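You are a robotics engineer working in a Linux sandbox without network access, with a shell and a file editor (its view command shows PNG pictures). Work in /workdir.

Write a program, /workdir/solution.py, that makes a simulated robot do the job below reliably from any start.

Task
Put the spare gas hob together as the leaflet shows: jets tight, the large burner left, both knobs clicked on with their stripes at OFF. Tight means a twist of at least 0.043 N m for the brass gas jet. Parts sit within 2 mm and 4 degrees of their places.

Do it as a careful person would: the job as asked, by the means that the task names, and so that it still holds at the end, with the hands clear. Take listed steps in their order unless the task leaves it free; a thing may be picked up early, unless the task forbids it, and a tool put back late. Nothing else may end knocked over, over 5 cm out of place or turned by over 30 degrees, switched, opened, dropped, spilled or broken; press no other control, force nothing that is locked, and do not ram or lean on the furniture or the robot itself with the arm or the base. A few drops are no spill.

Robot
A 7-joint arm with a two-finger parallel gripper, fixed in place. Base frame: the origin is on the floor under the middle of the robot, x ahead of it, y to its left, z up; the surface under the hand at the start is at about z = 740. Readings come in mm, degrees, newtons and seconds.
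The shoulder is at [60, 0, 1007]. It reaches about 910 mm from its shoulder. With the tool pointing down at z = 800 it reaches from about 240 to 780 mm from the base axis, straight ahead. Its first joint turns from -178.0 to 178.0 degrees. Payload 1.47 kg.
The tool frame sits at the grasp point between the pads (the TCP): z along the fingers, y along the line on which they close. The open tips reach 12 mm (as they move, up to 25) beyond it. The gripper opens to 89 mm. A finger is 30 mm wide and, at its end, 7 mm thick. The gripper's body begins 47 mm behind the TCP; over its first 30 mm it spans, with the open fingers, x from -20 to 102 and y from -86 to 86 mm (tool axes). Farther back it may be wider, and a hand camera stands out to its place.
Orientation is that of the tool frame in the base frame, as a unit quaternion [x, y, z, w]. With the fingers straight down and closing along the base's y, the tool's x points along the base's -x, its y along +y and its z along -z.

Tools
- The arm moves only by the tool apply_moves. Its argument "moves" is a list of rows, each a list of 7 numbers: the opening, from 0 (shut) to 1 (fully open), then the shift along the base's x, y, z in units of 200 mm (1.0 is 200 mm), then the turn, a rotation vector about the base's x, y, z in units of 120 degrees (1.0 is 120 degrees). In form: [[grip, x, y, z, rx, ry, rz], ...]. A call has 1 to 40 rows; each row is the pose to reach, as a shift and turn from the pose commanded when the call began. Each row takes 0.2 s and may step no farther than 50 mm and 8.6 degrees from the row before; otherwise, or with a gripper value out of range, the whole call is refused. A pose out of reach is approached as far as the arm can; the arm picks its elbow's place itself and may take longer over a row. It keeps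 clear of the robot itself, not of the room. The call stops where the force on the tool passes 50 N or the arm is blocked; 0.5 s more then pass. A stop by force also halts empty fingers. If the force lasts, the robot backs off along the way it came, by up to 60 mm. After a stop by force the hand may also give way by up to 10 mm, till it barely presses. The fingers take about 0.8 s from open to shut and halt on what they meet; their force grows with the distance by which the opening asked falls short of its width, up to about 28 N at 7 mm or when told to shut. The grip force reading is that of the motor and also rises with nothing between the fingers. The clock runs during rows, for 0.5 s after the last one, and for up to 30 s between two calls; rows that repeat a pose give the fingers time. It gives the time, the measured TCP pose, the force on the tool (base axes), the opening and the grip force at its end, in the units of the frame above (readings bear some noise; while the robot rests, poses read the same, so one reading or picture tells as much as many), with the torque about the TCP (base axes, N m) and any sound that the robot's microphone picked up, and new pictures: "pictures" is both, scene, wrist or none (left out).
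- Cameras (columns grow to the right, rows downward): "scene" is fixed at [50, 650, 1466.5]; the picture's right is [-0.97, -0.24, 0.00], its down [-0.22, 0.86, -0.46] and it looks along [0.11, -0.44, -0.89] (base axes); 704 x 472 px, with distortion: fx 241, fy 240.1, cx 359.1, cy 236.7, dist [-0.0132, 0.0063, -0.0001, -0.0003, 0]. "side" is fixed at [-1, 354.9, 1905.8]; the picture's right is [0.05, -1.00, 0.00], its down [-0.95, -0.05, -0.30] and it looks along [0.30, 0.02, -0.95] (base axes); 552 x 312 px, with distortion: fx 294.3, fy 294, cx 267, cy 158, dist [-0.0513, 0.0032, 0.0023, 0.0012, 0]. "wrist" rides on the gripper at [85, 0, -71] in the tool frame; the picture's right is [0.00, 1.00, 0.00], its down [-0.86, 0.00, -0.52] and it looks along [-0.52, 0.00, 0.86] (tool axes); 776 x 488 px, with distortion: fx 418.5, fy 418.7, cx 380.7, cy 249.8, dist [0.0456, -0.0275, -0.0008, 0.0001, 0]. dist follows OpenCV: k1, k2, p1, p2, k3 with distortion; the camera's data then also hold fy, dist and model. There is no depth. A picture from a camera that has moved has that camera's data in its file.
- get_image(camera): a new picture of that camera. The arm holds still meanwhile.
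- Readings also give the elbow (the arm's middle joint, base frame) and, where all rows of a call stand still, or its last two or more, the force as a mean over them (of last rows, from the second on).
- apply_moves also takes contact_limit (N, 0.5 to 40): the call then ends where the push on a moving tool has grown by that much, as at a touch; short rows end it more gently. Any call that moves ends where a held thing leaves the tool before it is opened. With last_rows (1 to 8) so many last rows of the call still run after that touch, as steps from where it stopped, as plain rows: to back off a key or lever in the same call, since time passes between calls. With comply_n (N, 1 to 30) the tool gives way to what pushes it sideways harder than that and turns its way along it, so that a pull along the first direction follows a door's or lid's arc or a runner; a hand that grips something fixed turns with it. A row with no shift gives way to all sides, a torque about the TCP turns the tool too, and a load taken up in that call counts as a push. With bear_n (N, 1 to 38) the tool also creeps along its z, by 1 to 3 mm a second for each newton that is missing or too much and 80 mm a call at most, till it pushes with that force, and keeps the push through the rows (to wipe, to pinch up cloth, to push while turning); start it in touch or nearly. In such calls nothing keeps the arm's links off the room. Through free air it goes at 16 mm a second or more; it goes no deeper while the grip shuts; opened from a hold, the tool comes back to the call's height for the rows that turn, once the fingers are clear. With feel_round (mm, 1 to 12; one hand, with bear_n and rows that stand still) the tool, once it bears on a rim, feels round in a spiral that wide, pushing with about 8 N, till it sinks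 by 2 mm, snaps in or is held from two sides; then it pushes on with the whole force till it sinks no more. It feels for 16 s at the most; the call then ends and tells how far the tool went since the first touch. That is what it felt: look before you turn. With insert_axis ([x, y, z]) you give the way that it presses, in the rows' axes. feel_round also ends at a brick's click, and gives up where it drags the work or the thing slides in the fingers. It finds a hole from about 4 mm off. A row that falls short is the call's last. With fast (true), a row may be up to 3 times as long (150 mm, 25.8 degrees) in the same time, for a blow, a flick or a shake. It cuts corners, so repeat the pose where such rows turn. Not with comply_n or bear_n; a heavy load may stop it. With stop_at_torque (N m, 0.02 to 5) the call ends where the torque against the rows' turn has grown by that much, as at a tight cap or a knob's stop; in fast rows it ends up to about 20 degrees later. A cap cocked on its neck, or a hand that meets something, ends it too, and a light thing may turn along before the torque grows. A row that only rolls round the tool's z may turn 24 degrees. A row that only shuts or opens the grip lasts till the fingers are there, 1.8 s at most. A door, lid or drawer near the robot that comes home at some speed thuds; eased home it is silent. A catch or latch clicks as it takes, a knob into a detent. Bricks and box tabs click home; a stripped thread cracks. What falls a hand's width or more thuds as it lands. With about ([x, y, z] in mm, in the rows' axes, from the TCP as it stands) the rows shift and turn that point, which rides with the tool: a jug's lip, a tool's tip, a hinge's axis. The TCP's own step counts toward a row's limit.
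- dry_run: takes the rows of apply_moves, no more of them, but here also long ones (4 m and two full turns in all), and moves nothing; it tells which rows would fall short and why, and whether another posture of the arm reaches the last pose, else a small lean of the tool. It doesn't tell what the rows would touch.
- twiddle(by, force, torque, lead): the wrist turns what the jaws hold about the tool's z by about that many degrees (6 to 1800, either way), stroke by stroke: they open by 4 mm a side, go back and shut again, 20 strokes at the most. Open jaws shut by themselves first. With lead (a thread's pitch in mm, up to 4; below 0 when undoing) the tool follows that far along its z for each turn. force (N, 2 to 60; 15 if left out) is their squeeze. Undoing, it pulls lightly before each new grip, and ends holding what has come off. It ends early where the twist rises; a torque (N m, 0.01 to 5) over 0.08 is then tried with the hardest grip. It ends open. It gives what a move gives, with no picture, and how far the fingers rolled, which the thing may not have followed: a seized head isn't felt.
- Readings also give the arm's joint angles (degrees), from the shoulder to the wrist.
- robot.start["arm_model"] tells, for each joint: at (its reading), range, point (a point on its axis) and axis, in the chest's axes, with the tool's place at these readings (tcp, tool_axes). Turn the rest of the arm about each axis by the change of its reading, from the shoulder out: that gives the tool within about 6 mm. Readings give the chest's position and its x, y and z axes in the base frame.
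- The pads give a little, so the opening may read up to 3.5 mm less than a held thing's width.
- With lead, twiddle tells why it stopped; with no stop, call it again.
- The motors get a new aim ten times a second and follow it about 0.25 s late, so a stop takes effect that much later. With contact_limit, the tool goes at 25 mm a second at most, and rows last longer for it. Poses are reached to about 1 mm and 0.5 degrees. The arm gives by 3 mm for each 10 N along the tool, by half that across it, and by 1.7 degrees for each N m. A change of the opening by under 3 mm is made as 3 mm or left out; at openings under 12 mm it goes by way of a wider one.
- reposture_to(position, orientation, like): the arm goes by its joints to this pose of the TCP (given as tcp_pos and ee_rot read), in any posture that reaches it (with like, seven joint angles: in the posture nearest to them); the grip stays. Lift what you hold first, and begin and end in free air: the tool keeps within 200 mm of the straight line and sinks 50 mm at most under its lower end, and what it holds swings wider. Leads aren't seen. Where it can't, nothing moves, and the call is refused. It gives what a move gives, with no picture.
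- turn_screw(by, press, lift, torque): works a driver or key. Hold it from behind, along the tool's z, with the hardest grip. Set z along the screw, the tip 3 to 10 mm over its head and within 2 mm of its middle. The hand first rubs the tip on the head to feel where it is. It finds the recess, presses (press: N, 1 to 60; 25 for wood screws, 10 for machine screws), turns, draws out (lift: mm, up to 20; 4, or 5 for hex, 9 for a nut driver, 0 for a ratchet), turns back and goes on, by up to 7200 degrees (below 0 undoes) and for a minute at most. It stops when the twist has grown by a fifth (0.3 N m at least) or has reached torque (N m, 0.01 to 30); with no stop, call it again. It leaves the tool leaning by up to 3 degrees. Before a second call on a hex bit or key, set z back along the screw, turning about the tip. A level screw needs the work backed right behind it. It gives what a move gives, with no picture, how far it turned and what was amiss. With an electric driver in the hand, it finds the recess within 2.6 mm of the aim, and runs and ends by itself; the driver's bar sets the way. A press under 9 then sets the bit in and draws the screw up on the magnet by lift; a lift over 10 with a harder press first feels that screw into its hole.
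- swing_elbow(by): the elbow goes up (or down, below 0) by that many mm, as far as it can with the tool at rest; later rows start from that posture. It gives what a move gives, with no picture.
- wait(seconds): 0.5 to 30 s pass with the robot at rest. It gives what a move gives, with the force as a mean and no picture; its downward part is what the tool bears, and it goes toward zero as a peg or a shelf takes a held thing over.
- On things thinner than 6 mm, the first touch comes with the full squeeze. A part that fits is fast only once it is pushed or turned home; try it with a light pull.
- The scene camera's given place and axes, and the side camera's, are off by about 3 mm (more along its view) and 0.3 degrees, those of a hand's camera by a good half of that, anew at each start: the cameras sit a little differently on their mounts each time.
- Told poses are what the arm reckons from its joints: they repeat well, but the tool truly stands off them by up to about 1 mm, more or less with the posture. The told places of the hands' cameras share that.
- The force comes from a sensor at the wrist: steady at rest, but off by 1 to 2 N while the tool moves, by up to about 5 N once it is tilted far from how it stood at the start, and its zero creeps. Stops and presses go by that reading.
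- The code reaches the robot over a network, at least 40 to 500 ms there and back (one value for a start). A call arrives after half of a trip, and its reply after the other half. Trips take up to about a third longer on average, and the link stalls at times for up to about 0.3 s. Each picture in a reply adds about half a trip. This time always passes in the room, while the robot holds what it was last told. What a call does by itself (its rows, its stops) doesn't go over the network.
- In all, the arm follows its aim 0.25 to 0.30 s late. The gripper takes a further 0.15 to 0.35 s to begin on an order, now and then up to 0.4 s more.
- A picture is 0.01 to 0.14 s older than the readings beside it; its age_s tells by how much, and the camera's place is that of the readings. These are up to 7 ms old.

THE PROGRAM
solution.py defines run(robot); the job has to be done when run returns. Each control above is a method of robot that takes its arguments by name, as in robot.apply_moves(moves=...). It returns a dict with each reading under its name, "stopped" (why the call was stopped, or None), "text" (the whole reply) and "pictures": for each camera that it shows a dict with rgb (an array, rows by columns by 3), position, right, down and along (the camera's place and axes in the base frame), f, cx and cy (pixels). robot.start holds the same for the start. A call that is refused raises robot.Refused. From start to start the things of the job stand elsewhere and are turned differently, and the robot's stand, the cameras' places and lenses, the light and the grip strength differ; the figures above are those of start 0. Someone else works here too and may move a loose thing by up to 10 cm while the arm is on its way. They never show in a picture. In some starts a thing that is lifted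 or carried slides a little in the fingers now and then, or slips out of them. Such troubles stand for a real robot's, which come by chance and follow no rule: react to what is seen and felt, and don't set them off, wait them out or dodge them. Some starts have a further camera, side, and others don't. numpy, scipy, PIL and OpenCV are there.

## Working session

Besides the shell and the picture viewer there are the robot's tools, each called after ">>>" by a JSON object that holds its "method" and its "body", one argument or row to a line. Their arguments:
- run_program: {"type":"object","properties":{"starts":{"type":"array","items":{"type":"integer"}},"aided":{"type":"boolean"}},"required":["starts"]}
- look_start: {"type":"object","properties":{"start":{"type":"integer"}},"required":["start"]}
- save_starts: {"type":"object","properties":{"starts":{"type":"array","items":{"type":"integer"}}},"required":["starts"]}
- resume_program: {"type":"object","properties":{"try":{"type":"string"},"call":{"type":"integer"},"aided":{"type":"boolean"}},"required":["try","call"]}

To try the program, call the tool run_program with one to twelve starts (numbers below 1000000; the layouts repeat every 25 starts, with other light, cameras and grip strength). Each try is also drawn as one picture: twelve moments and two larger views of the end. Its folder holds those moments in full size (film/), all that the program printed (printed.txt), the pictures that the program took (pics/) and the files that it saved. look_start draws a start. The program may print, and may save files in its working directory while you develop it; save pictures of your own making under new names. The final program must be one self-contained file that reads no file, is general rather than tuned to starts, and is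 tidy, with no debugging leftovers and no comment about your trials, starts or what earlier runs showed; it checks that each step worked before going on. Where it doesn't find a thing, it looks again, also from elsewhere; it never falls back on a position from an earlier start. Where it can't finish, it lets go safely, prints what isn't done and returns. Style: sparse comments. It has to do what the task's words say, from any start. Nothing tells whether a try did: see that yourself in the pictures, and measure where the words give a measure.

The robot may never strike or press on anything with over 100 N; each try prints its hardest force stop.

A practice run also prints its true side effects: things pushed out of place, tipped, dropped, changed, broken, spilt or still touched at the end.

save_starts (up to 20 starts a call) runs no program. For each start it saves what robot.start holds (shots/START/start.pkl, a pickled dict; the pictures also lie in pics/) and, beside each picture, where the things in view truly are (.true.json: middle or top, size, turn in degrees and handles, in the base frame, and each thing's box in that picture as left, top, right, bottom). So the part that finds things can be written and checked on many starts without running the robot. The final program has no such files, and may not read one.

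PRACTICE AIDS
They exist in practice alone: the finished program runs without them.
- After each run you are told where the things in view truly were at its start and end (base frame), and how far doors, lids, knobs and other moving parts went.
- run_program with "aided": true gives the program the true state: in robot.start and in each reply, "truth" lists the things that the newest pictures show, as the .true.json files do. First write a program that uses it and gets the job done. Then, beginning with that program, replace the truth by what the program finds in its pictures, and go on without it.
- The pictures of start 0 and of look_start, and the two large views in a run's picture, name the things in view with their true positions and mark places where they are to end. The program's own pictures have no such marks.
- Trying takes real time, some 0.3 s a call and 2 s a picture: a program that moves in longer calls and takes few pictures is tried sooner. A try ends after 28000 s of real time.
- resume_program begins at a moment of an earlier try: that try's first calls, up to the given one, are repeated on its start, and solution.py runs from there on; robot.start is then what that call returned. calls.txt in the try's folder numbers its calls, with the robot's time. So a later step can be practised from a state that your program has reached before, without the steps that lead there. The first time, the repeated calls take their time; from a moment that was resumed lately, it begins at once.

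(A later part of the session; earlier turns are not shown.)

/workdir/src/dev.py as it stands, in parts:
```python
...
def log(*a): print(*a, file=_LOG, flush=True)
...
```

```bash
cd /workdir && cat > ctx.sh <<'E'
#!/bin/bash
# ctx.sh RUN FROM TO : log between two call numbers
awk -v a=$2 -v b=$3 '$1+0>0{last=$1} last>=a && last<=b' runs/$1/log.txt | sed -E 's/ q \[[^]]*\]//; s/Mz \S+ //' | cut -c1-${4:-170}
E
chmod +x ctx.sh; n=$(grep "left the tool" runs/023_start65/log.txt | head -1 | cut -d' ' -f1); ./ctx.sh 023_start65 $((n-8)) $((n+14)); grep -E "sits_right|lower_home" runs/023_start65/log.txt | tail -16 | cut -c1-150
```

```text
128 tip_jet.travel.go t 261.1 [596.0, 105.9, 858.7] F [-0.9, -2.3, -1.4] w 26.5 
129 swing_elbow t 262.7 [596.7, 106.0, 859.2] F [-1.5, -2.2, -1.1] w 26.5 out of reach, approached as far as the arm can: row 1
130 tip_jet.travel.go t 263.6 [594.9, 105.7, 835.0] F [-1.2, -1.8, -0.9] w 26.5 
131 PIC advance.tip_jet
132 tip_jet.lower.go t 267.6 [595.6, 105.8, 813.5] F [-1.7, -1.7, -0.2] w 26.5 stopped in row 17: TOUCH
133 advance.tip_jet.go t 268.4 [595.7, 105.7, 814.5] F [-1.5, -1.7, -1.2] w 26.5 
134 advance.tip_jet.grip t 269.6 [595.7, 105.8, 814.5] F [-1.4, -1.6, -1.0] w 13.7 
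135 advance.tip_jet.go t 270.5 [595.0, 105.7, 839.7] F [-1.2, -1.7, -1.3] w 11.2 
136 advance.tip_jet.go t 271.0 [595.5, 106.6, 840.3] F [-0.9, -0.9, -0.8] w 0.0 stopped in row 1: the held thing left the tool
!! advance stopped in row 1: the held thing left the tool; the commanded pose is now the measured one
137 recover.rise.go t 271.8 [595.8, 106.7, 849.9] F [-1.1, -1.6, -1.0] w 0.0 
138 look_at.travel.go t 274.6 [591.6, 101.7, 929.2] F [0.1, -1.0, 0.5] w 4.0 
139 PIC watch_hob.look_at
## track_hob True 3 [703.8, 119.4, 790.0] -94.56 err [-1.8, -0.6] -0.56
140 look_at.travel.go t 276.4 [568.3, 121.0, 850.1] F [-0.5, -0.7, -0.2] w 88.4 
141 look_at.travel.go t 277.2 [568.1, 120.9, 849.1] F [-0.4, -0.8, 0.0] w 88.4 
142 PIC find.examine.look_at
143 look_at.rise.go t 278.9 [568.2, 120.8, 850.0] F [-0.2, -0.7, 0.2] w 88.4 
144 look_at.travel.go t 279.7 [551.9, 88.8, 849.8] F [-0.5, -0.7, -0.4] w 88.4 
145 PIC find.examine.look_at
## examine jet at [1.0, -107.0, 0.0] -> [574.2, 87.9, 797.0] up 0 err [0.3, -0.5, -0.0] true tilt 90 yaw 128.0 mine -142.0
## choose_grasp twist -152 pitch 0 roll 0 slack 191 intr 0
146 grip.travel.go t 284.9 [578.3, 92.9, 849.8] F [0.0, -0.3, -0.1] w 23.6 
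147 grip.travel.go t 285.9 [581.3, 93.4, 849.6] F [0.0, -0.5, 0.1] w 23.6 
148 grip.travel.go t 286.7 [581.8, 93.6, 843.0] F [-0.2, -0.5, 0.0] w 23.6 
149 PIC advance.lay_jet.grip
150 grip.lower.go t 289.7 [581.5, 93.6, 816.0] F [-0.3, -0.3, 0.0] w 23.6 
## lower_home short -0.3
455 PIC sits_right.watch_hob.look_at
## sits_right pan support 1 True err [-1.3, -0.3, 0.0] true tilt 0 yaw -94.0 mine -4.6 z [790.0, 846.0]
470 put_in_place.lower_home.go t 844.3 [592.8, 216.5, 844.2] F [0.2, -0.6, 0.2] Mz -0.01 w 12.1 q [21, 28, 1, 101, 0, 52, 27] 
471 lower_home.lower.go t 847.1 [593.6, 216.5, 832.1] F [3.7, -1.1, 0.6] Mz 0.02 w 12.1 q [21, 29, 1, 101, -1, 50, 27] stopped in row 11: TOUCH
## lower_home short 1.2
478 PIC sits_right.watch_hob.look_at
## sits_right knob -1 True err [0.0, 0.4, 0.5] true tilt 0 yaw -95.0 mine -4.5 z [792.0, 819.0]
516 put_in_place.lower_home.go t 910.5 [579.5, 41.7, 844.4] F [0.4, -0.3, 0.4] Mz 0.01 w 12.1 q [-3, 18, 8, 115, -4, 47, 12] 
517 lower_home.lower.go t 912.5 [579.7, 41.6, 837.6] F [0.5, -0.3, 0.5] Mz 0.01 w 12.1 q [-3, 19, 8, 115, -4, 46, 12] stopped in row 7: TOUCH
518 advance.put_in_place.lower_home t 916.5 [579.4, 41.3, 831.6] F [0.4, -0.5, 1.3] Mz 0.0 w 12.1 q [-3, 20, 8, 115, -4, 45, 12] the tool went since t
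519 lower_home.lower.go t 917.7 [579.5, 41.3, 831.6] F [0.4, -0.5, 1.0] Mz 0.0 w 12.1 q [-3, 20, 8, 115, -4, 45, 12] stopped in row 2: TOUCH
## lower_home short 0.8
526 PIC sits_right.watch_hob.look_at
536 PIC sits_right.watch_hob.look_at
## sits_right knob 1 True err [-1.0, 1.8, 0.5] true tilt 0 yaw -95.0 mine -4.5 z [792.0, 819.0]
```

```bash
cd /workdir && wc -l src/*.py && cat mk.sh && cat src/a_geom.py src/b_arm.py
```

```text
  100 src/a_geom.py
   97 src/b_arm.py
   90 src/c_vision.py
  112 src/d_hob.py
   84 src/dev.py
   29 src/drop.py
  207 src/e_parts.py
  649 src/f_job.py
 1368 total
#!/bin/bash
# mk.sh [final]: build solution.py
cd /workdir; cat src/a_geom.py src/b_arm.py src/c_vision.py src/d_hob.py src/e_parts.py src/f_job.py > solution.py
[ "$1" = final ] || cat src/dev.py >> solution.py
[ -f "src/$1.py" ] && cat "src/$1.py" >> solution.py
python3 -m py_compile solution.py && wc -l solution.py
"""Puts the spare gas hob together as its leaflet shows. Units: mm, degrees, newtons."""
from collections import namedtuple
from itertools import product

import cv2
import numpy as np
from scipy.optimize import least_squares
from scipy.spatial.transform import Rotation

TABLE, HOB_TOP = 740., 790.
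SHOULDER = np.array([60., 0, 1007])
UP = np.array([0, 0, 1.])
FLAT = np.array([1., 1, 0])
CAMERA = np.array([85., 0, -71])
GAZE = np.array([-.518, 0, .8555])

# Hob frame: origin on its top midway between the studs, x to the right, y to the back.
BURNER_X, SPINDLE_Y = 88., -118.
HOB_BODY = (-178, 178, -151, 89)
WORDS = (((-88.7, -88.5, .7), 20), ((87.2, -88.5, .7), 20), ((-39.8, -117.9, .7), 36), ((134.5, -118.1, .7), 36))

Pose = namedtuple('Pose', 'p R')
Held = namedtuple('Held', 'part p R')


class Trouble(Exception):
    """A step did not work and may be tried again."""


class OutOfSight(Trouble):
    """The hand camera cannot be brought to look at a place."""


class GaveUp(Exception):
    """The job cannot go on."""


def vec(*v):
    return np.array(v, float)


def turn(v):
    return Rotation.from_rotvec(v, degrees=True).as_matrix()


def rotvec(R):
    return Rotation.from_matrix(R).as_rotvec(degrees=True)


def Rz(a):
    return turn([0, 0, a])


def wrap(a):
    return (a + 180) % 360 - 180


def norm(v):
    return np.linalg.norm(v, axis=-1)


def ramp(x, lo, hi):
    return np.clip((x - lo) / (hi - lo), 0, 1)


def along(a):
    return Rz(a)[:, 0]


def bearing(v):
    return np.degrees(np.arctan2(v[1], v[0]))


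def azimuth(p):
    return bearing(p - SHOULDER)


def at_height(p, z):
    return vec(p[0], p[1], z)


def tool(heading, pitch=0.):
    """Hand with its camera side toward heading, the fingers swung that way by pitch."""
    return Rz(heading) @ turn([0, -pitch, 0]) @ np.diag([1., -1, -1])


def heading_of(R):
    return bearing(-R[:, 1]) - 90


def tip(width):
    """How far the finger tips reach beyond the TCP."""
    return np.interp(width, [0, 13, 25, 36, 53, 71, 89], [24.1, 24.9, 24.9, 24.3, 22.2, 18.4, 12])


def slack(p, R):
    """How much farther the arm could stretch at this pose."""
    d = p - R[:, 2] * 246.8 - SHOULDER
    a = d @ R[:, 2]
    return 648 - np.hypot(a, norm(d - a * R[:, 2]) - 76)


def within_reach(pose, spare=6):
    twist = wrap(heading_of(pose.R) - azimuth(pose.p))
    return spare < slack(*pose) < 440 and abs(twist) < 160


class Arm:
    """Keeps the pose last commanded, since the rows of each call count from it."""

    def __init__(self, robot):
        self.robot = robot
        self.opening = robot.start['width']
        self.adopt(robot.start)

    @property
    def measured(self):
        return Pose(np.array(self.reply['tcp_pos']), Rotation.from_quat(self.reply['ee_rot']).as_matrix())

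    @property
    def width(self):
        return self.reply['width']

    def adopt(self, reply):
        self.reply = reply
        self.p, self.R = self.measured
        self.readings = 1

    def send(self, poses, **options):
        """Runs the rows; True if they ended at the touch or twist that was asked for."""
        rows = [[min(self.opening / 89, 1.), *map(float, (p - self.p) / 200), *map(float, rotvec(R @ self.R.T) / 120)]
                for p, R in poses]
        start, reply = self.p, self.robot.apply_moves(moves=rows, **options)
        self.reply, (self.p, self.R) = reply, poses[-1]
        way, why = self.p - start, reply['stopped'] or ''
        touched = 'as much as was asked' in why
        if touched and 'contact_limit' in options:
            self.p = start + way * ((self.measured.p - start) @ way) / (way @ way)
        elif why or 'bear_n' in options or 'out of reach' in reply['text']:
            self.adopt(reply)
        elif norm(way) > 1:
            self.readings += 1
            share, now = max(.2, 1 / self.readings), self.measured
            self.p, self.R = self.p + share * (now.p - self.p), turn(share * rotvec(now.R @ self.R.T)) @ self.R
        if why and not touched and not ('feel_round' in options and self.width > 1):
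            raise Trouble(why)
        return touched

    def go(self, p, R=None, step=45., **options):
        """Straight to p; the hand turns the way that keeps the wrist within its range."""
        R = self.R if R is None else R
        start, first, last = self.p, heading_of(self.R), heading_of(R)
        swing = wrap(azimuth(p) - azimuth(start)) + wrap(last - azimuth(p)) - wrap(first - azimuth(start))
        lean = Rz(-first) @ self.R
        tilt = rotvec(Rz(-last) @ R @ lean.T)
        count = int(max(1, np.ceil(norm(p - start) / step), np.ceil(np.hypot(swing, norm(tilt)) / 8)))
        poses = [Pose(start + t * (p - start), Rz(first + t * swing) @ turn(t * tilt) @ lean)
                 for t in np.arange(1, count + 1) / count]
        size = 18 if abs(swing) > 100 else 40
        return any(self.send(poses[i:i + size], **options) for i in range(0, count, size))

    def lower(self, z, limit=2.5, step=1.5):
        return self.go(at_height(self.p, z), step=step, contact_limit=limit)

    def rise(self, z):
        if z > self.p[2] + 1:
            self.go(at_height(self.p, z))

    def grip(self, opening):
        self.opening = opening
        self.send([Pose(self.p, self.R)])

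    def travel(self, pose, height, empty=False):
        """Up to height, across and down."""
        self.rise(min(height, self.p[2] + 40))
        self.rise(height)
        self.go(at_height(pose.p, max(height, pose.p[2])), pose.R)
        joints = self.reply['joint angles']
        if empty and abs(joints[2]) > 50:
            self.rise(height + 60)
            twist = wrap(heading_of(self.R) - azimuth(self.p))
            self.reposture(self.p, self.R, [azimuth(self.p), joints[1], 0, joints[3], 0, joints[5], -twist])
        elif abs(joints[2]) > 25:
            self.adopt(self.robot.swing_elbow(by=250))
        if norm(self.p - pose.p) > 1.2:
            self.go(*pose)

    def reposture(self, p, R, like):
        try:
            self.adopt(self.robot.reposture_to(position=p.tolist(), orientation=Rotation.from_matrix(R).as_quat().tolist(),
                                               like=[float(angle) for angle in like]))
        except self.robot.Refused:
            self.go(p, R)

    def unfold(self, direction):
        """Elbow up and camera outward, well above everything."""
        self.reposture(SHOULDER + along(direction) * 400, tool(direction), [direction, 0, 0, 115, 0, 65, 0])
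```

```bash
cd /workdir && cat src/c_vision.py src/d_hob.py
```

```text
class View:
    """A picture with its camera. hand, width: the tool's pose and opening; fix, gains: the camera's corrections."""

    def __init__(self, picture, hand=None, width=89., fix=np.zeros(6), gains=1.):
        self.data, self.hand = picture, hand
        self.rgb = blur(np.asarray(picture['rgb']) * gains, .6)
        self.free = np.ones(self.rgb.shape[:2], np.float32)
        self.mount(fix)
        for side in (-1, 1) if hand else ():
            corners = [(x, side * (width / 2 + y), tip(width) - back) for x in (-15.5, 15.5)
                       for y, back in ((-.5, -.5), (8, -.5), (-.5, 65), (20, 42), (36, 65))]
            pixels = self.project(np.array(corners) @ hand.R.T + hand.p)
            cv2.fillConvexPoly(self.free, cv2.convexHull(pixels.round().astype(np.int32)), 0)

    def mount(self, fix):
        R = self.hand.R if self.hand else np.eye(3)
        self.eye = np.array(self.data['position']) + R @ fix[:3]
        self.axes = np.array([self.data[k] for k in ('right', 'down', 'along')]) @ turn(R @ fix[3:]).T

    def project(self, points):
        c, q = self.data, (np.asarray(points) - self.eye) @ self.axes.T
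        depth = np.maximum(q[..., 2], 1e-3)
        x, y = q[..., 0] / depth, q[..., 1] / depth
        k1, k2, p1, p2, k3 = c.get('dist', np.zeros(5))
        r = x * x + y * y
        s = np.minimum(r, 1.3 * (c['cx'] ** 2 + c['cy'] ** 2) / c['f'] ** 2)
        g = 1 + k1 * s + k2 * s * s + k3 * s ** 3
        u = c['cx'] + c['f'] * (x * g + 2 * p1 * x * y + p2 * (s + 2 * x * x))
        v = c['cy'] + c.get('fy', c['f']) * (y * g + p1 * (s + 2 * y * y) + 2 * p2 * x * y)
        return np.clip(np.stack([u, v], -1), -3000, 3000)

    def sample(self, pixels):
        """Colours at a grid of pixels, and which of them are in plain sight."""
        u = pixels.astype(np.float32)
        return (cv2.remap(self.rgb, u, None, cv2.INTER_LINEAR, borderMode=cv2.BORDER_REPLICATE),
                cv2.remap(self.free, u, None, cv2.INTER_LINEAR) > .99)

    def plan(self, centre, half, res, R=np.eye(3)):
        """The plane through centre as seen from straight above: colours, sight and points."""
        nx, ny = np.round(np.broadcast_to(half, 2) / res).astype(int)
        x, y = np.meshgrid(np.arange(-nx, nx + 1) * res, np.arange(-ny, ny + 1) * res)
        points = centre + x[..., None] * R[:, 0] + y[..., None] * R[:, 1]
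        return *self.sample(self.project(points)), points


def materials(rgb):
    c = np.log(rgb + 6)
    warm, yellow, light = c[..., 0] - c[..., 1], c[..., 1] - c[..., 2], rgb.mean(-1)
    grey = ramp(warm, .34, .18) * ramp(yellow, .36, .22)
    return dict(red=ramp(warm - yellow, .12, .3) * ramp(warm, .12, .26), brass=ramp(yellow, .36, .56), grey=grey,
                gold=ramp(yellow, .5, .65), crown=np.maximum(ramp(yellow, .25, .45), ramp(light, 190, 230)),
                steel=grey * ramp(light, 35, 70), black=grey * ramp(light, 85, 50), dull=grey * ramp(light, 150, 110))


def blur(image, sigma):
    return cv2.GaussianBlur(np.float32(image), (0, 0), sigma)


def convolve(image, kernel):
    return cv2.filter2D(np.float32(image), -1, np.float32(kernel), borderType=cv2.BORDER_CONSTANT)


def polar(radius):
    x, y = np.meshgrid(*[np.arange(-int(radius) - 2, int(radius) + 3.)] * 2)
    return np.hypot(x, y), np.arctan2(y, x)


def band_mean(image, seen, r0, r1):
    r = polar(r1)[0]
    band = (r >= r0) & (r <= r1)
    return convolve(image * seen, band) / np.maximum(convolve(seen, band), .6 * band.sum())


def circle_support(rgb, seen, radius):
    """For each point, how much of a circle round it runs along edges."""
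    c = blur(np.log(rgb + 15), .8)
    gy, gx = np.gradient(c, axis=(0, 1))
    xx, yy, xy = (gx * gx).sum(-1), (gy * gy).sum(-1), (gx * gy).sum(-1)
    weight = seen / (xx + yy + .06 ** 2)
    r, a = polar(radius + 1)
    ring = ramp(abs(r - radius), 1.3, .3)
    total = convolve((xx - yy) * weight, ring * np.cos(2 * a)) + convolve(2 * xy * weight, ring * np.sin(2 * a))
    return np.maximum(total, 0) / np.maximum(convolve(seen, ring), .75 * ring.sum())


def peaks(score, gap, floor):
    top = (score == cv2.dilate(score, np.ones((gap, gap)))) & (score > floor)
    return sorted(zip(*np.nonzero(top)), key=lambda i: -score[i])


def box(shape, res, yaw, x0, x1, y0, y1):
    """Mask of a box in a frame turned by yaw, on a kernel of this half size."""
    x, y = np.meshgrid(*[np.arange(-shape, shape + 1) * res] * 2)
    c, s = along(yaw)[:2]
    u, v = c * x + s * y, c * y - s * x
    return (u >= x0) & (u <= x1) & (v >= y0) & (v <= y1)


def guess_hob(views):
    """The pale slab on the red table that faces the robot."""
    res, best = 6., (.3, None)
    x0, x1, y0, y1 = HOB_BODY
    maps = []
    for view in views:
        rgb, seen, points = view.plan(vec(550, 0, HOB_TOP), (600, 950), res)
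        m = materials(rgb)
        maps.append((m['steel'] * seen, m['red'] * seen, seen))
    pale, red, seen = np.sum(maps, 0)
    pale, red = pale / np.maximum(seen, 1), red / np.maximum(seen, 1)
    away = points - SHOULDER
    facing, distance = bearing(away.T).T - 90, norm(away[..., :2])
    for yaw in range(-165, -14, 3):
        inside = box(48, res, yaw, x0, x1, y0, y1)
        round_it = box(48, res, yaw, x0 - 40, x1 + 40, y0 - 40, y1 + 15) & ~inside
        score = convolve(pale - red, inside / inside.sum()) * ramp(convolve(red, round_it / round_it.sum()), 0, 1) ** .5
        score *= (abs(wrap(facing - yaw)) < 35) & (distance > 400) & (distance < 850)
        i = np.unravel_index(score.argmax(), score.shape)
        if score[i] > best[0]:
            best = score[i], Pose(points[i], Rz(yaw))
    return best[1]


def ink(rgb, res):
    """How much darker than the enamel round it each point is, and that enamel's brightness."""
    light = blur(rgb.mean(-1), .2 / res + .3)
    enamel = cv2.morphologyEx(light, cv2.MORPH_CLOSE, np.ones((int(4.4 / res) | 1,) * 2))
    return 1 - light / (enamel + 1), enamel


def search_words(view, hob):
    """The hob's pose from its four printed words, when it is known only roughly."""
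    res, best = 1., (2.2, None)
    rgb, seen, points = view.plan(hob.p + hob.R @ vec(0, -50, .7), (290, 200), res, hob.R)
    dark, enamel = ink(rgb, res)
    pale = cv2.erode(materials(blur(rgb, 2))['steel'] * seen, np.ones((9, 9)))
    marks = np.minimum(dark, .3) * pale
    found = {}
    for length in {w for _, w in WORDS}:
        word = box(26, res, 0, 2 - length / 2, length / 2 - 2, -3, 3)
        margin = box(26, res, 0, -length / 2 - 6, length / 2 + 6, -11, 11) & ~box(26, res, 0, -length / 2 - 1, length / 2 + 1, -6, 6)
        found[length] = np.clip(convolve(marks, word / word.sum() - 2 * margin / margin.sum()) / .14, 0, 1)
    for yaw in np.arange(-20, 20.1, 1.):
        score = 0
        for place, length in WORDS:
            shift = np.c_[np.eye(2), -(Rz(yaw) @ place)[:2] / res]
            score = score + cv2.warpAffine(found[length], shift, found[length].shape[::-1])
        score = blur(score, 1)
        i = np.unravel_index(score.argmax(), score.shape)
        if score[i] > best[0]:
            best = score[i], Pose(at_height(points[i], HOB_TOP), hob.R @ Rz(yaw))
    return best[1]


def read_words(view, hob):
    """(view, place on the hob, pixel) for each word that is wholly in sight near its place."""
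    sightings = []
    for place, length in WORDS:
        middle = hob.p + hob.R @ place
        for margin, floor in ((8, .1), (3, .03)):
            rgb, seen, points = view.plan(middle, (length / 2 + margin, 3.5 + margin), .2, hob.R)
            dark, enamel = ink(rgb, .2)
            weight = np.maximum(dark - floor, 0)
            if dark.max() < .2:
                break
            middle = (points * weight[..., None]).sum((0, 1)) / weight.sum()
        else:
            spread = np.sqrt(np.average(((points - middle) @ hob.R)[..., :2] ** 2, (0, 1), weight))
            whole = abs(spread[0] / length - .29) < .025 and 1.7 < spread[1] < 2.6
            if whole and seen.all() and enamel.min() > .55 * enamel.max():
                sightings.append((view, vec(*place), view.project(middle)))
    return sightings


def white_balance(views, hob):
    """Gains that give the hob's enamel its proper ivory colour."""
    patches = [view.plan(hob.p + hob.R @ vec(20, -100, 0), 15, 1., hob.R) for view in views]
    gains = vec(182, 178, 162) / np.median(np.vstack([rgb[seen] for rgb, seen, _ in patches]), 0)
    return np.clip(gains / gains.mean(), .85, 1.15)


def fit_hob(sightings, hob, fix=None):
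    """The hob's pose that explains the sightings; with fix, the camera's mounting error too."""
    def moved(x):
        return Pose(hob.p + vec(x[0], x[1], 0), hob.R @ Rz(x[2]))

    def misses(x):
        pose, out = moved(x), []
        for view, place, pixel in sightings:
            if fix is not None:
                view.mount(x[3:])
            point = pose.p + pose.R @ place
            out.append((view.project(point) - pixel) * norm(point - view.eye) / view.data['f'])
        return np.array(out)

    def cost(x):
        off = misses(x).ravel()
        return np.r_[off / (1 + (off / .6) ** 2) ** .25, x[2] * .02, x[3:6] * .1, x[6:]]

    x = least_squares(cost, np.r_[0, 0, 0, fix if fix is not None else []]).x
    return moved(x), x[3:], norm(misses(x))
```

```bash
cd /workdir && cat src/e_parts.py
```

```text
# An outline is a table of edge points: place, outward normal, how far the wall drops from that
# edge where it looks the same as the top, and +1 or -1 where outside is the brighter or darker side.
def circle(radius, z, drop=0., sign=0.):
    normals = np.array([along(a) for a in np.linspace(0, 360, int(16 + 1.5 * radius), endpoint=False)])
    return np.c_[normals * radius + UP * z, normals, np.tile([drop, sign], (len(normals), 1))]


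def edge(start, end, z, drop=0., sign=0.):
    """A straight edge with the outside on its right."""
    start, end = vec(*start, z), vec(*end, z)
    length = norm(end - start)
    row = np.r_[np.cross(end - start, UP) / length, drop, sign]
    return np.array([np.r_[start + t * (end - start), row] for t in np.linspace(0, 1, 2 + int(length / 3))])


def four_ways(*outlines):
    rows = np.vstack(outlines)
    return np.vstack([np.c_[rows[:, :3] @ Rz(a).T, rows[:, 3:6] @ Rz(a).T, rows[:, 6:]] for a in (0, 90, 180, 270)])


# seat: height of the fitted part's foot over the hob; width: what the fingers hold;
# circles and bands (material, radii): how it looks in the plane at height `face`.
Part = namedtuple('Part', 'name height seat width face circles bands outline')


def crown(name, radius):
    return Part(name, 18, 18, 2 * radius, 18, (radius, 13.3), (('crown', 15, radius - 2), ('-crown', radius + 3, radius + 7)),
                np.vstack([circle(radius, 18), circle(13.3, 18)]))


def cap(name, radius):
    return Part(name, 15, 30, 2 * radius, 13, (radius,), (('grey', 0, radius - 3),), circle(radius, 13.5, 7, 1))


JET = Part('jet', 18, 0, 14, 7, (), (('brass', 0, 6), ('-brass', 13, 17), ('-brass', 17, 21)), np.vstack([circle(5.2, 18), circle(7, 15.5)]))
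TUBE = Part('mixing tube', 26, 0, 26, 26, (13, 7.75), (('steel', 9, 12), ('-gold', 15, 19)),
            np.vstack([circle(13, 26), circle(7.75, 26, 0, 1)]))
RING = Part('drip ring', 15, 0, 3, 2, (13.75,), (('steel', 17, 38),), np.vstack([circle(56, 15, 0, -1), circle(13.75, 2)]))
LARGE_CROWN, SMALL_CROWN = crown('large crown', 29), crown('small crown', 21)
LARGE_CAP, SMALL_CAP = cap('large cap', 30), cap('small cap', 22)
SUPPORT = Part('pan support', 56, 0, 8, 7, (), (), four_ways(
    edge((75, -70), (75, -22), 10, 10, 1), edge((75, 22), (75, 70), 10, 10, 1),
    edge((67, 55), (67, 22), 10, 10, 1), edge((67, -22), (67, -55), 10, 10, 1),
    edge((36, -4), (52, -4), 55.5, 9, 1), edge((52, 4), (36, 4), 55.5, 9, 1), edge((34.5, 2), (34.5, -2), 55.5, 9, 1)))
KNOB = Part('knob', 27, 2, 12, 27, (), (), np.vstack([
    circle(17.7, 11, 7, 1), edge((3.5, -1.5), (14.5, -1.5), 27, 0, -1), edge((14.5, 1.5), (3.5, 1.5), 27, 0, -1),
    edge((4.5, -1.5), (13.5, -1.5), 27, 0, -1), edge((13.5, 1.5), (4.5, 1.5), 27, 0, -1),
    edge((2.5, .6), (2.5, -.6), 27, 0, -1), edge((15.5, -.6), (15.5, .6), 27, 0, -1)]))
KNOB_FROM_AFAR = KNOB._replace(face=14, bands=(('dull', 0, 15), ('-dull', 24, 29)))


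def round_score(part, rgb, seen, m):
    score = np.min([circle_support(rgb, seen, r) for r in part.circles], 0) if part.circles else 1.
    for material, r0, r1 in part.bands:
        score = score * band_mean(1 - m[material[1:]] if material[0] == '-' else m[material], seen, r0, r1)
    return score


def masked_mean(image, seen, mask, least=.6):
    return convolve(image * seen, mask) / np.maximum(convolve(seen, mask), least * mask.sum())


def knob_score(rgb, seen, m, yaw):
    light = rgb.mean(-1)
    stripe = convolve(light * m['grey'] * seen, box(17, 1., yaw, 4, 14, -1.01, 1.01) / 22)
    bar = [box(17, 1., yaw, *b) for b in ((2, 14, 3, 5), (2, 14, -5, -3), (-14, 0, -4, 4))]
    beside = np.max([convolve(light + 200 * (m['red'] + 1 - seen), b / b.sum()) for b in bar], 0)
    return ramp((stripe - beside) / (stripe + beside + 20), 0, .7)


def support_score(rgb, seen, m, yaw):
    def square(half):
        return box(62, 2., yaw, -half, half, -half, half)
    bars = masked_mean(m['black'], seen, square(74) & ~square(68))
    gaps = [1 - masked_mean(m['black'], seen, mask) for mask in (square(86) & ~square(80), square(61) & ~square(50))]
    return bars * gaps[0] * gaps[1]


def spot(view, part, centre, half):
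    """Likely poses, as (score, pose), of a part that stands at centre's height within half of it."""
    res = 2. if part is SUPPORT else 1.
    rgb, seen, points = view.plan(centre + UP * part.face, half, res)
    m = materials(rgb)
    if part is KNOB or part is SUPPORT:
        yaws, rate = (np.arange(0, 360, 12), knob_score) if part is KNOB else (np.arange(0, 90, 4), support_score)
        scores = np.array([rate(rgb, seen, m, yaw) for yaw in yaws])
        score, yaw = scores.max(0), yaws[scores.argmax(0)]
    else:
        score = round_score(part, rgb, seen, m)
        yaw = np.zeros(score.shape)
    if centre[2] < HOB_TOP - 20:
        score = score * ramp(band_mean(m['red'], seen, 0, 70), .03, .15)
    score = blur(score, .5)
    return [(score[i], Pose(points[i] - UP * part.face, Rz(yaw[i]))) for i in peaks(score, 25, .25)[:6]]


def fit_outline(view, outline, pose, give, spans=(3., 1.5, 1.)):
    """Moves pose till the outline lies on the picture's edges.

    give: rows of (shift, turn) by which it may well be off. Returns the pose and the share of points that fit.
    """
    def moved(x):
        step = x @ give
        return Pose(pose.p + step[:3], turn(step[3:]) @ pose.R)

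    x, share = np.zeros(len(give)), 0.
    for span in spans:
        now = moved(x)
        normals = outline[:, 3:6] @ now.R.T
        faces_us = ((view.eye - now.p - outline[:, :3] @ now.R.T) * normals).sum(1) > 0
        local = outline[:, :3] - np.outer(outline[:, 6] * faces_us, UP)
        points = now.p + local @ now.R.T
        pixels = view.project(points)
        tangent = view.project(points + np.cross(now.R[:, 2], normals) * .5) - pixels
        across = np.c_[tangent[:, 1], -tangent[:, 0]] / (norm(tangent)[:, None] + 1e-9)
        across *= np.sign(((view.project(points + normals * .5) - pixels) * across).sum(1))[:, None]
        scale = view.data['f'] / norm(points - view.eye)
        offsets = np.arange(-span - .4, span + .41, .1)
        rgb, seen = view.sample(pixels[:, None] + (across * scale[:, None])[:, None] * offsets[:, None])
        level = np.sqrt(rgb + 10)
        change, offsets = level[:, 8:] - level[:, :-8], offsets[4:-4]
        strength = norm(change) * (change.sum(-1) * outline[:, 7:] >= 0)
        best = (strength * np.exp(-.5 * (offsets / span) ** 2)).argmax(1)
        seen = seen.all(1)
        sharp = seen & (strength[np.arange(len(best)), best] > .55) & (abs(offsets[best]) < span - .05)
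        if sharp.sum() < 10:
            return pose, 0.
        goal = pixels + across * (scale * offsets[best])[:, None]

        def misses(x):
            then = moved(x)
            return (((view.project(then.p + local @ then.R.T) - goal) * across).sum(1) / scale)[sharp]

        x = least_squares(lambda x: np.r_[misses(x), .3 * x], x, loss='cauchy', f_scale=span / 4).x
        share = (abs(misses(x)) < .6).sum() / max(seen.sum(), .55 * len(seen))
    return moved(x), share


def on_level(part):
    """How a part that stands on a level surface may be off."""
    return np.diag([5., 5, 0, 0, 0, 8])[[0, 1, 5] if part is KNOB or part is SUPPORT else [0, 1]]


def brass_middle(view, p, clear=13):
    for _ in range(3):
        rgb, seen, points = view.plan(p, 15, .25)
        yellow = np.log((rgb[..., 1] + 6) / (rgb[..., 2] + 6))
        off = norm(points - p)
        level = max(.7 * np.percentile(yellow[off < 13], 92), .3)
        weight = ramp(yellow, level - .08, level + .08) * (off < 14) * seen
        if weight.sum() < 800 or not seen[off < clear].all():
            return None
        p = (points * weight[..., None]).sum((0, 1)) / weight.sum()
    return p


def standing_jet(view, foot):
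    """Pose of a jet that shows its pierced nozzle or its bore to the camera, else None."""
    pose, share = fit_outline(view, JET.outline, Pose(foot, np.eye(3)), on_level(JET), (1.5, 1., .7))
    rgb, _, points = view.plan(pose.p + UP * 18, 5, .2)
    light, r = rgb.mean(-1), norm(points - pose.p - UP * 18)
    light = light / np.median(light[(r > 3.6) & (r < 4.8)])
    if np.percentile(light[r < 2.3], 80) < .5:
        return Pose(pose.p + UP * 18, turn([180, 0, 0]))
    if share > .55 and light[r < 1].min() < .8 and light[(r > 2) & (r < 4.4)].std() < .15:
        return pose
    return None


def lying_jet(view, middle):
    """Pose of a jet on its side, from its streaks, its groove and the ribs at its bore end, else None."""
    def light(points):
        return np.log(view.sample(view.project(points))[0].mean(-1) + 30)

    points = view.plan(middle + UP * 5, 7, .2)[2]
    gy, gx = np.gradient(blur(light(points), 1)[..., None], axis=(0, 1))
    yaws = np.radians(np.arange(0, 180, 2))
    streaks = abs(gy * np.cos(yaws) - gx * np.sin(yaws)) - abs(gx * np.cos(yaws) + gy * np.sin(yaws))
    R = Rz(2. * streaks[norm(points - middle - UP * 5) < 6.5].mean(0).argmax())
    x, a = np.meshgrid(np.arange(-50, 51) * .2, np.radians(np.arange(-50, 50.1, 1.5)))
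    skin = light(middle + np.dstack([x, 7 * np.sin(a), 7 * np.cos(a)]) @ R.T)
    profile = skin.mean(0, keepdims=True)
    dip = (cv2.morphologyEx(profile, cv2.MORPH_CLOSE, np.ones((1, 15))) - profile)[0]
    groove = 32 + dip[32:69].argmax()
    ribs = []
    for start in (groove + 8, groove - 27):
        line = skin[:, start:start + 20].mean(1)
        ribs.append(abs(np.fft.rfft((line - line.mean()) * np.hanning(len(line)), 240))[19:28].max())
    lead = np.log(ribs[0] / ribs[1])
    if abs(lead) < .5 or dip[groove] < .04:
        return None
    bore_way = R[:, 0] * np.sign(lead)
    return Pose(middle + R[:, 0] * x[0, groove] + bore_way * 8.3, Rz(bearing(bore_way)) @ turn([0, -90, 0]))


def measure(view, part, pose):
    """The exact pose of a part that was spotted in a close picture, or None if it is no such part."""
    if part is JET:
        middle = brass_middle(view, pose.p + UP * 7)
        if middle is None:
            return None
        sight = (view.eye - middle) / (view.eye[2] - middle[2])
        return standing_jet(view, at_height(middle + sight * 6, pose.p[2])) or lying_jet(view, middle)
    pose, share = fit_outline(view, part.outline, pose, on_level(part))
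    return pose if share > (.45 if part is SUPPORT else .7) else None
```

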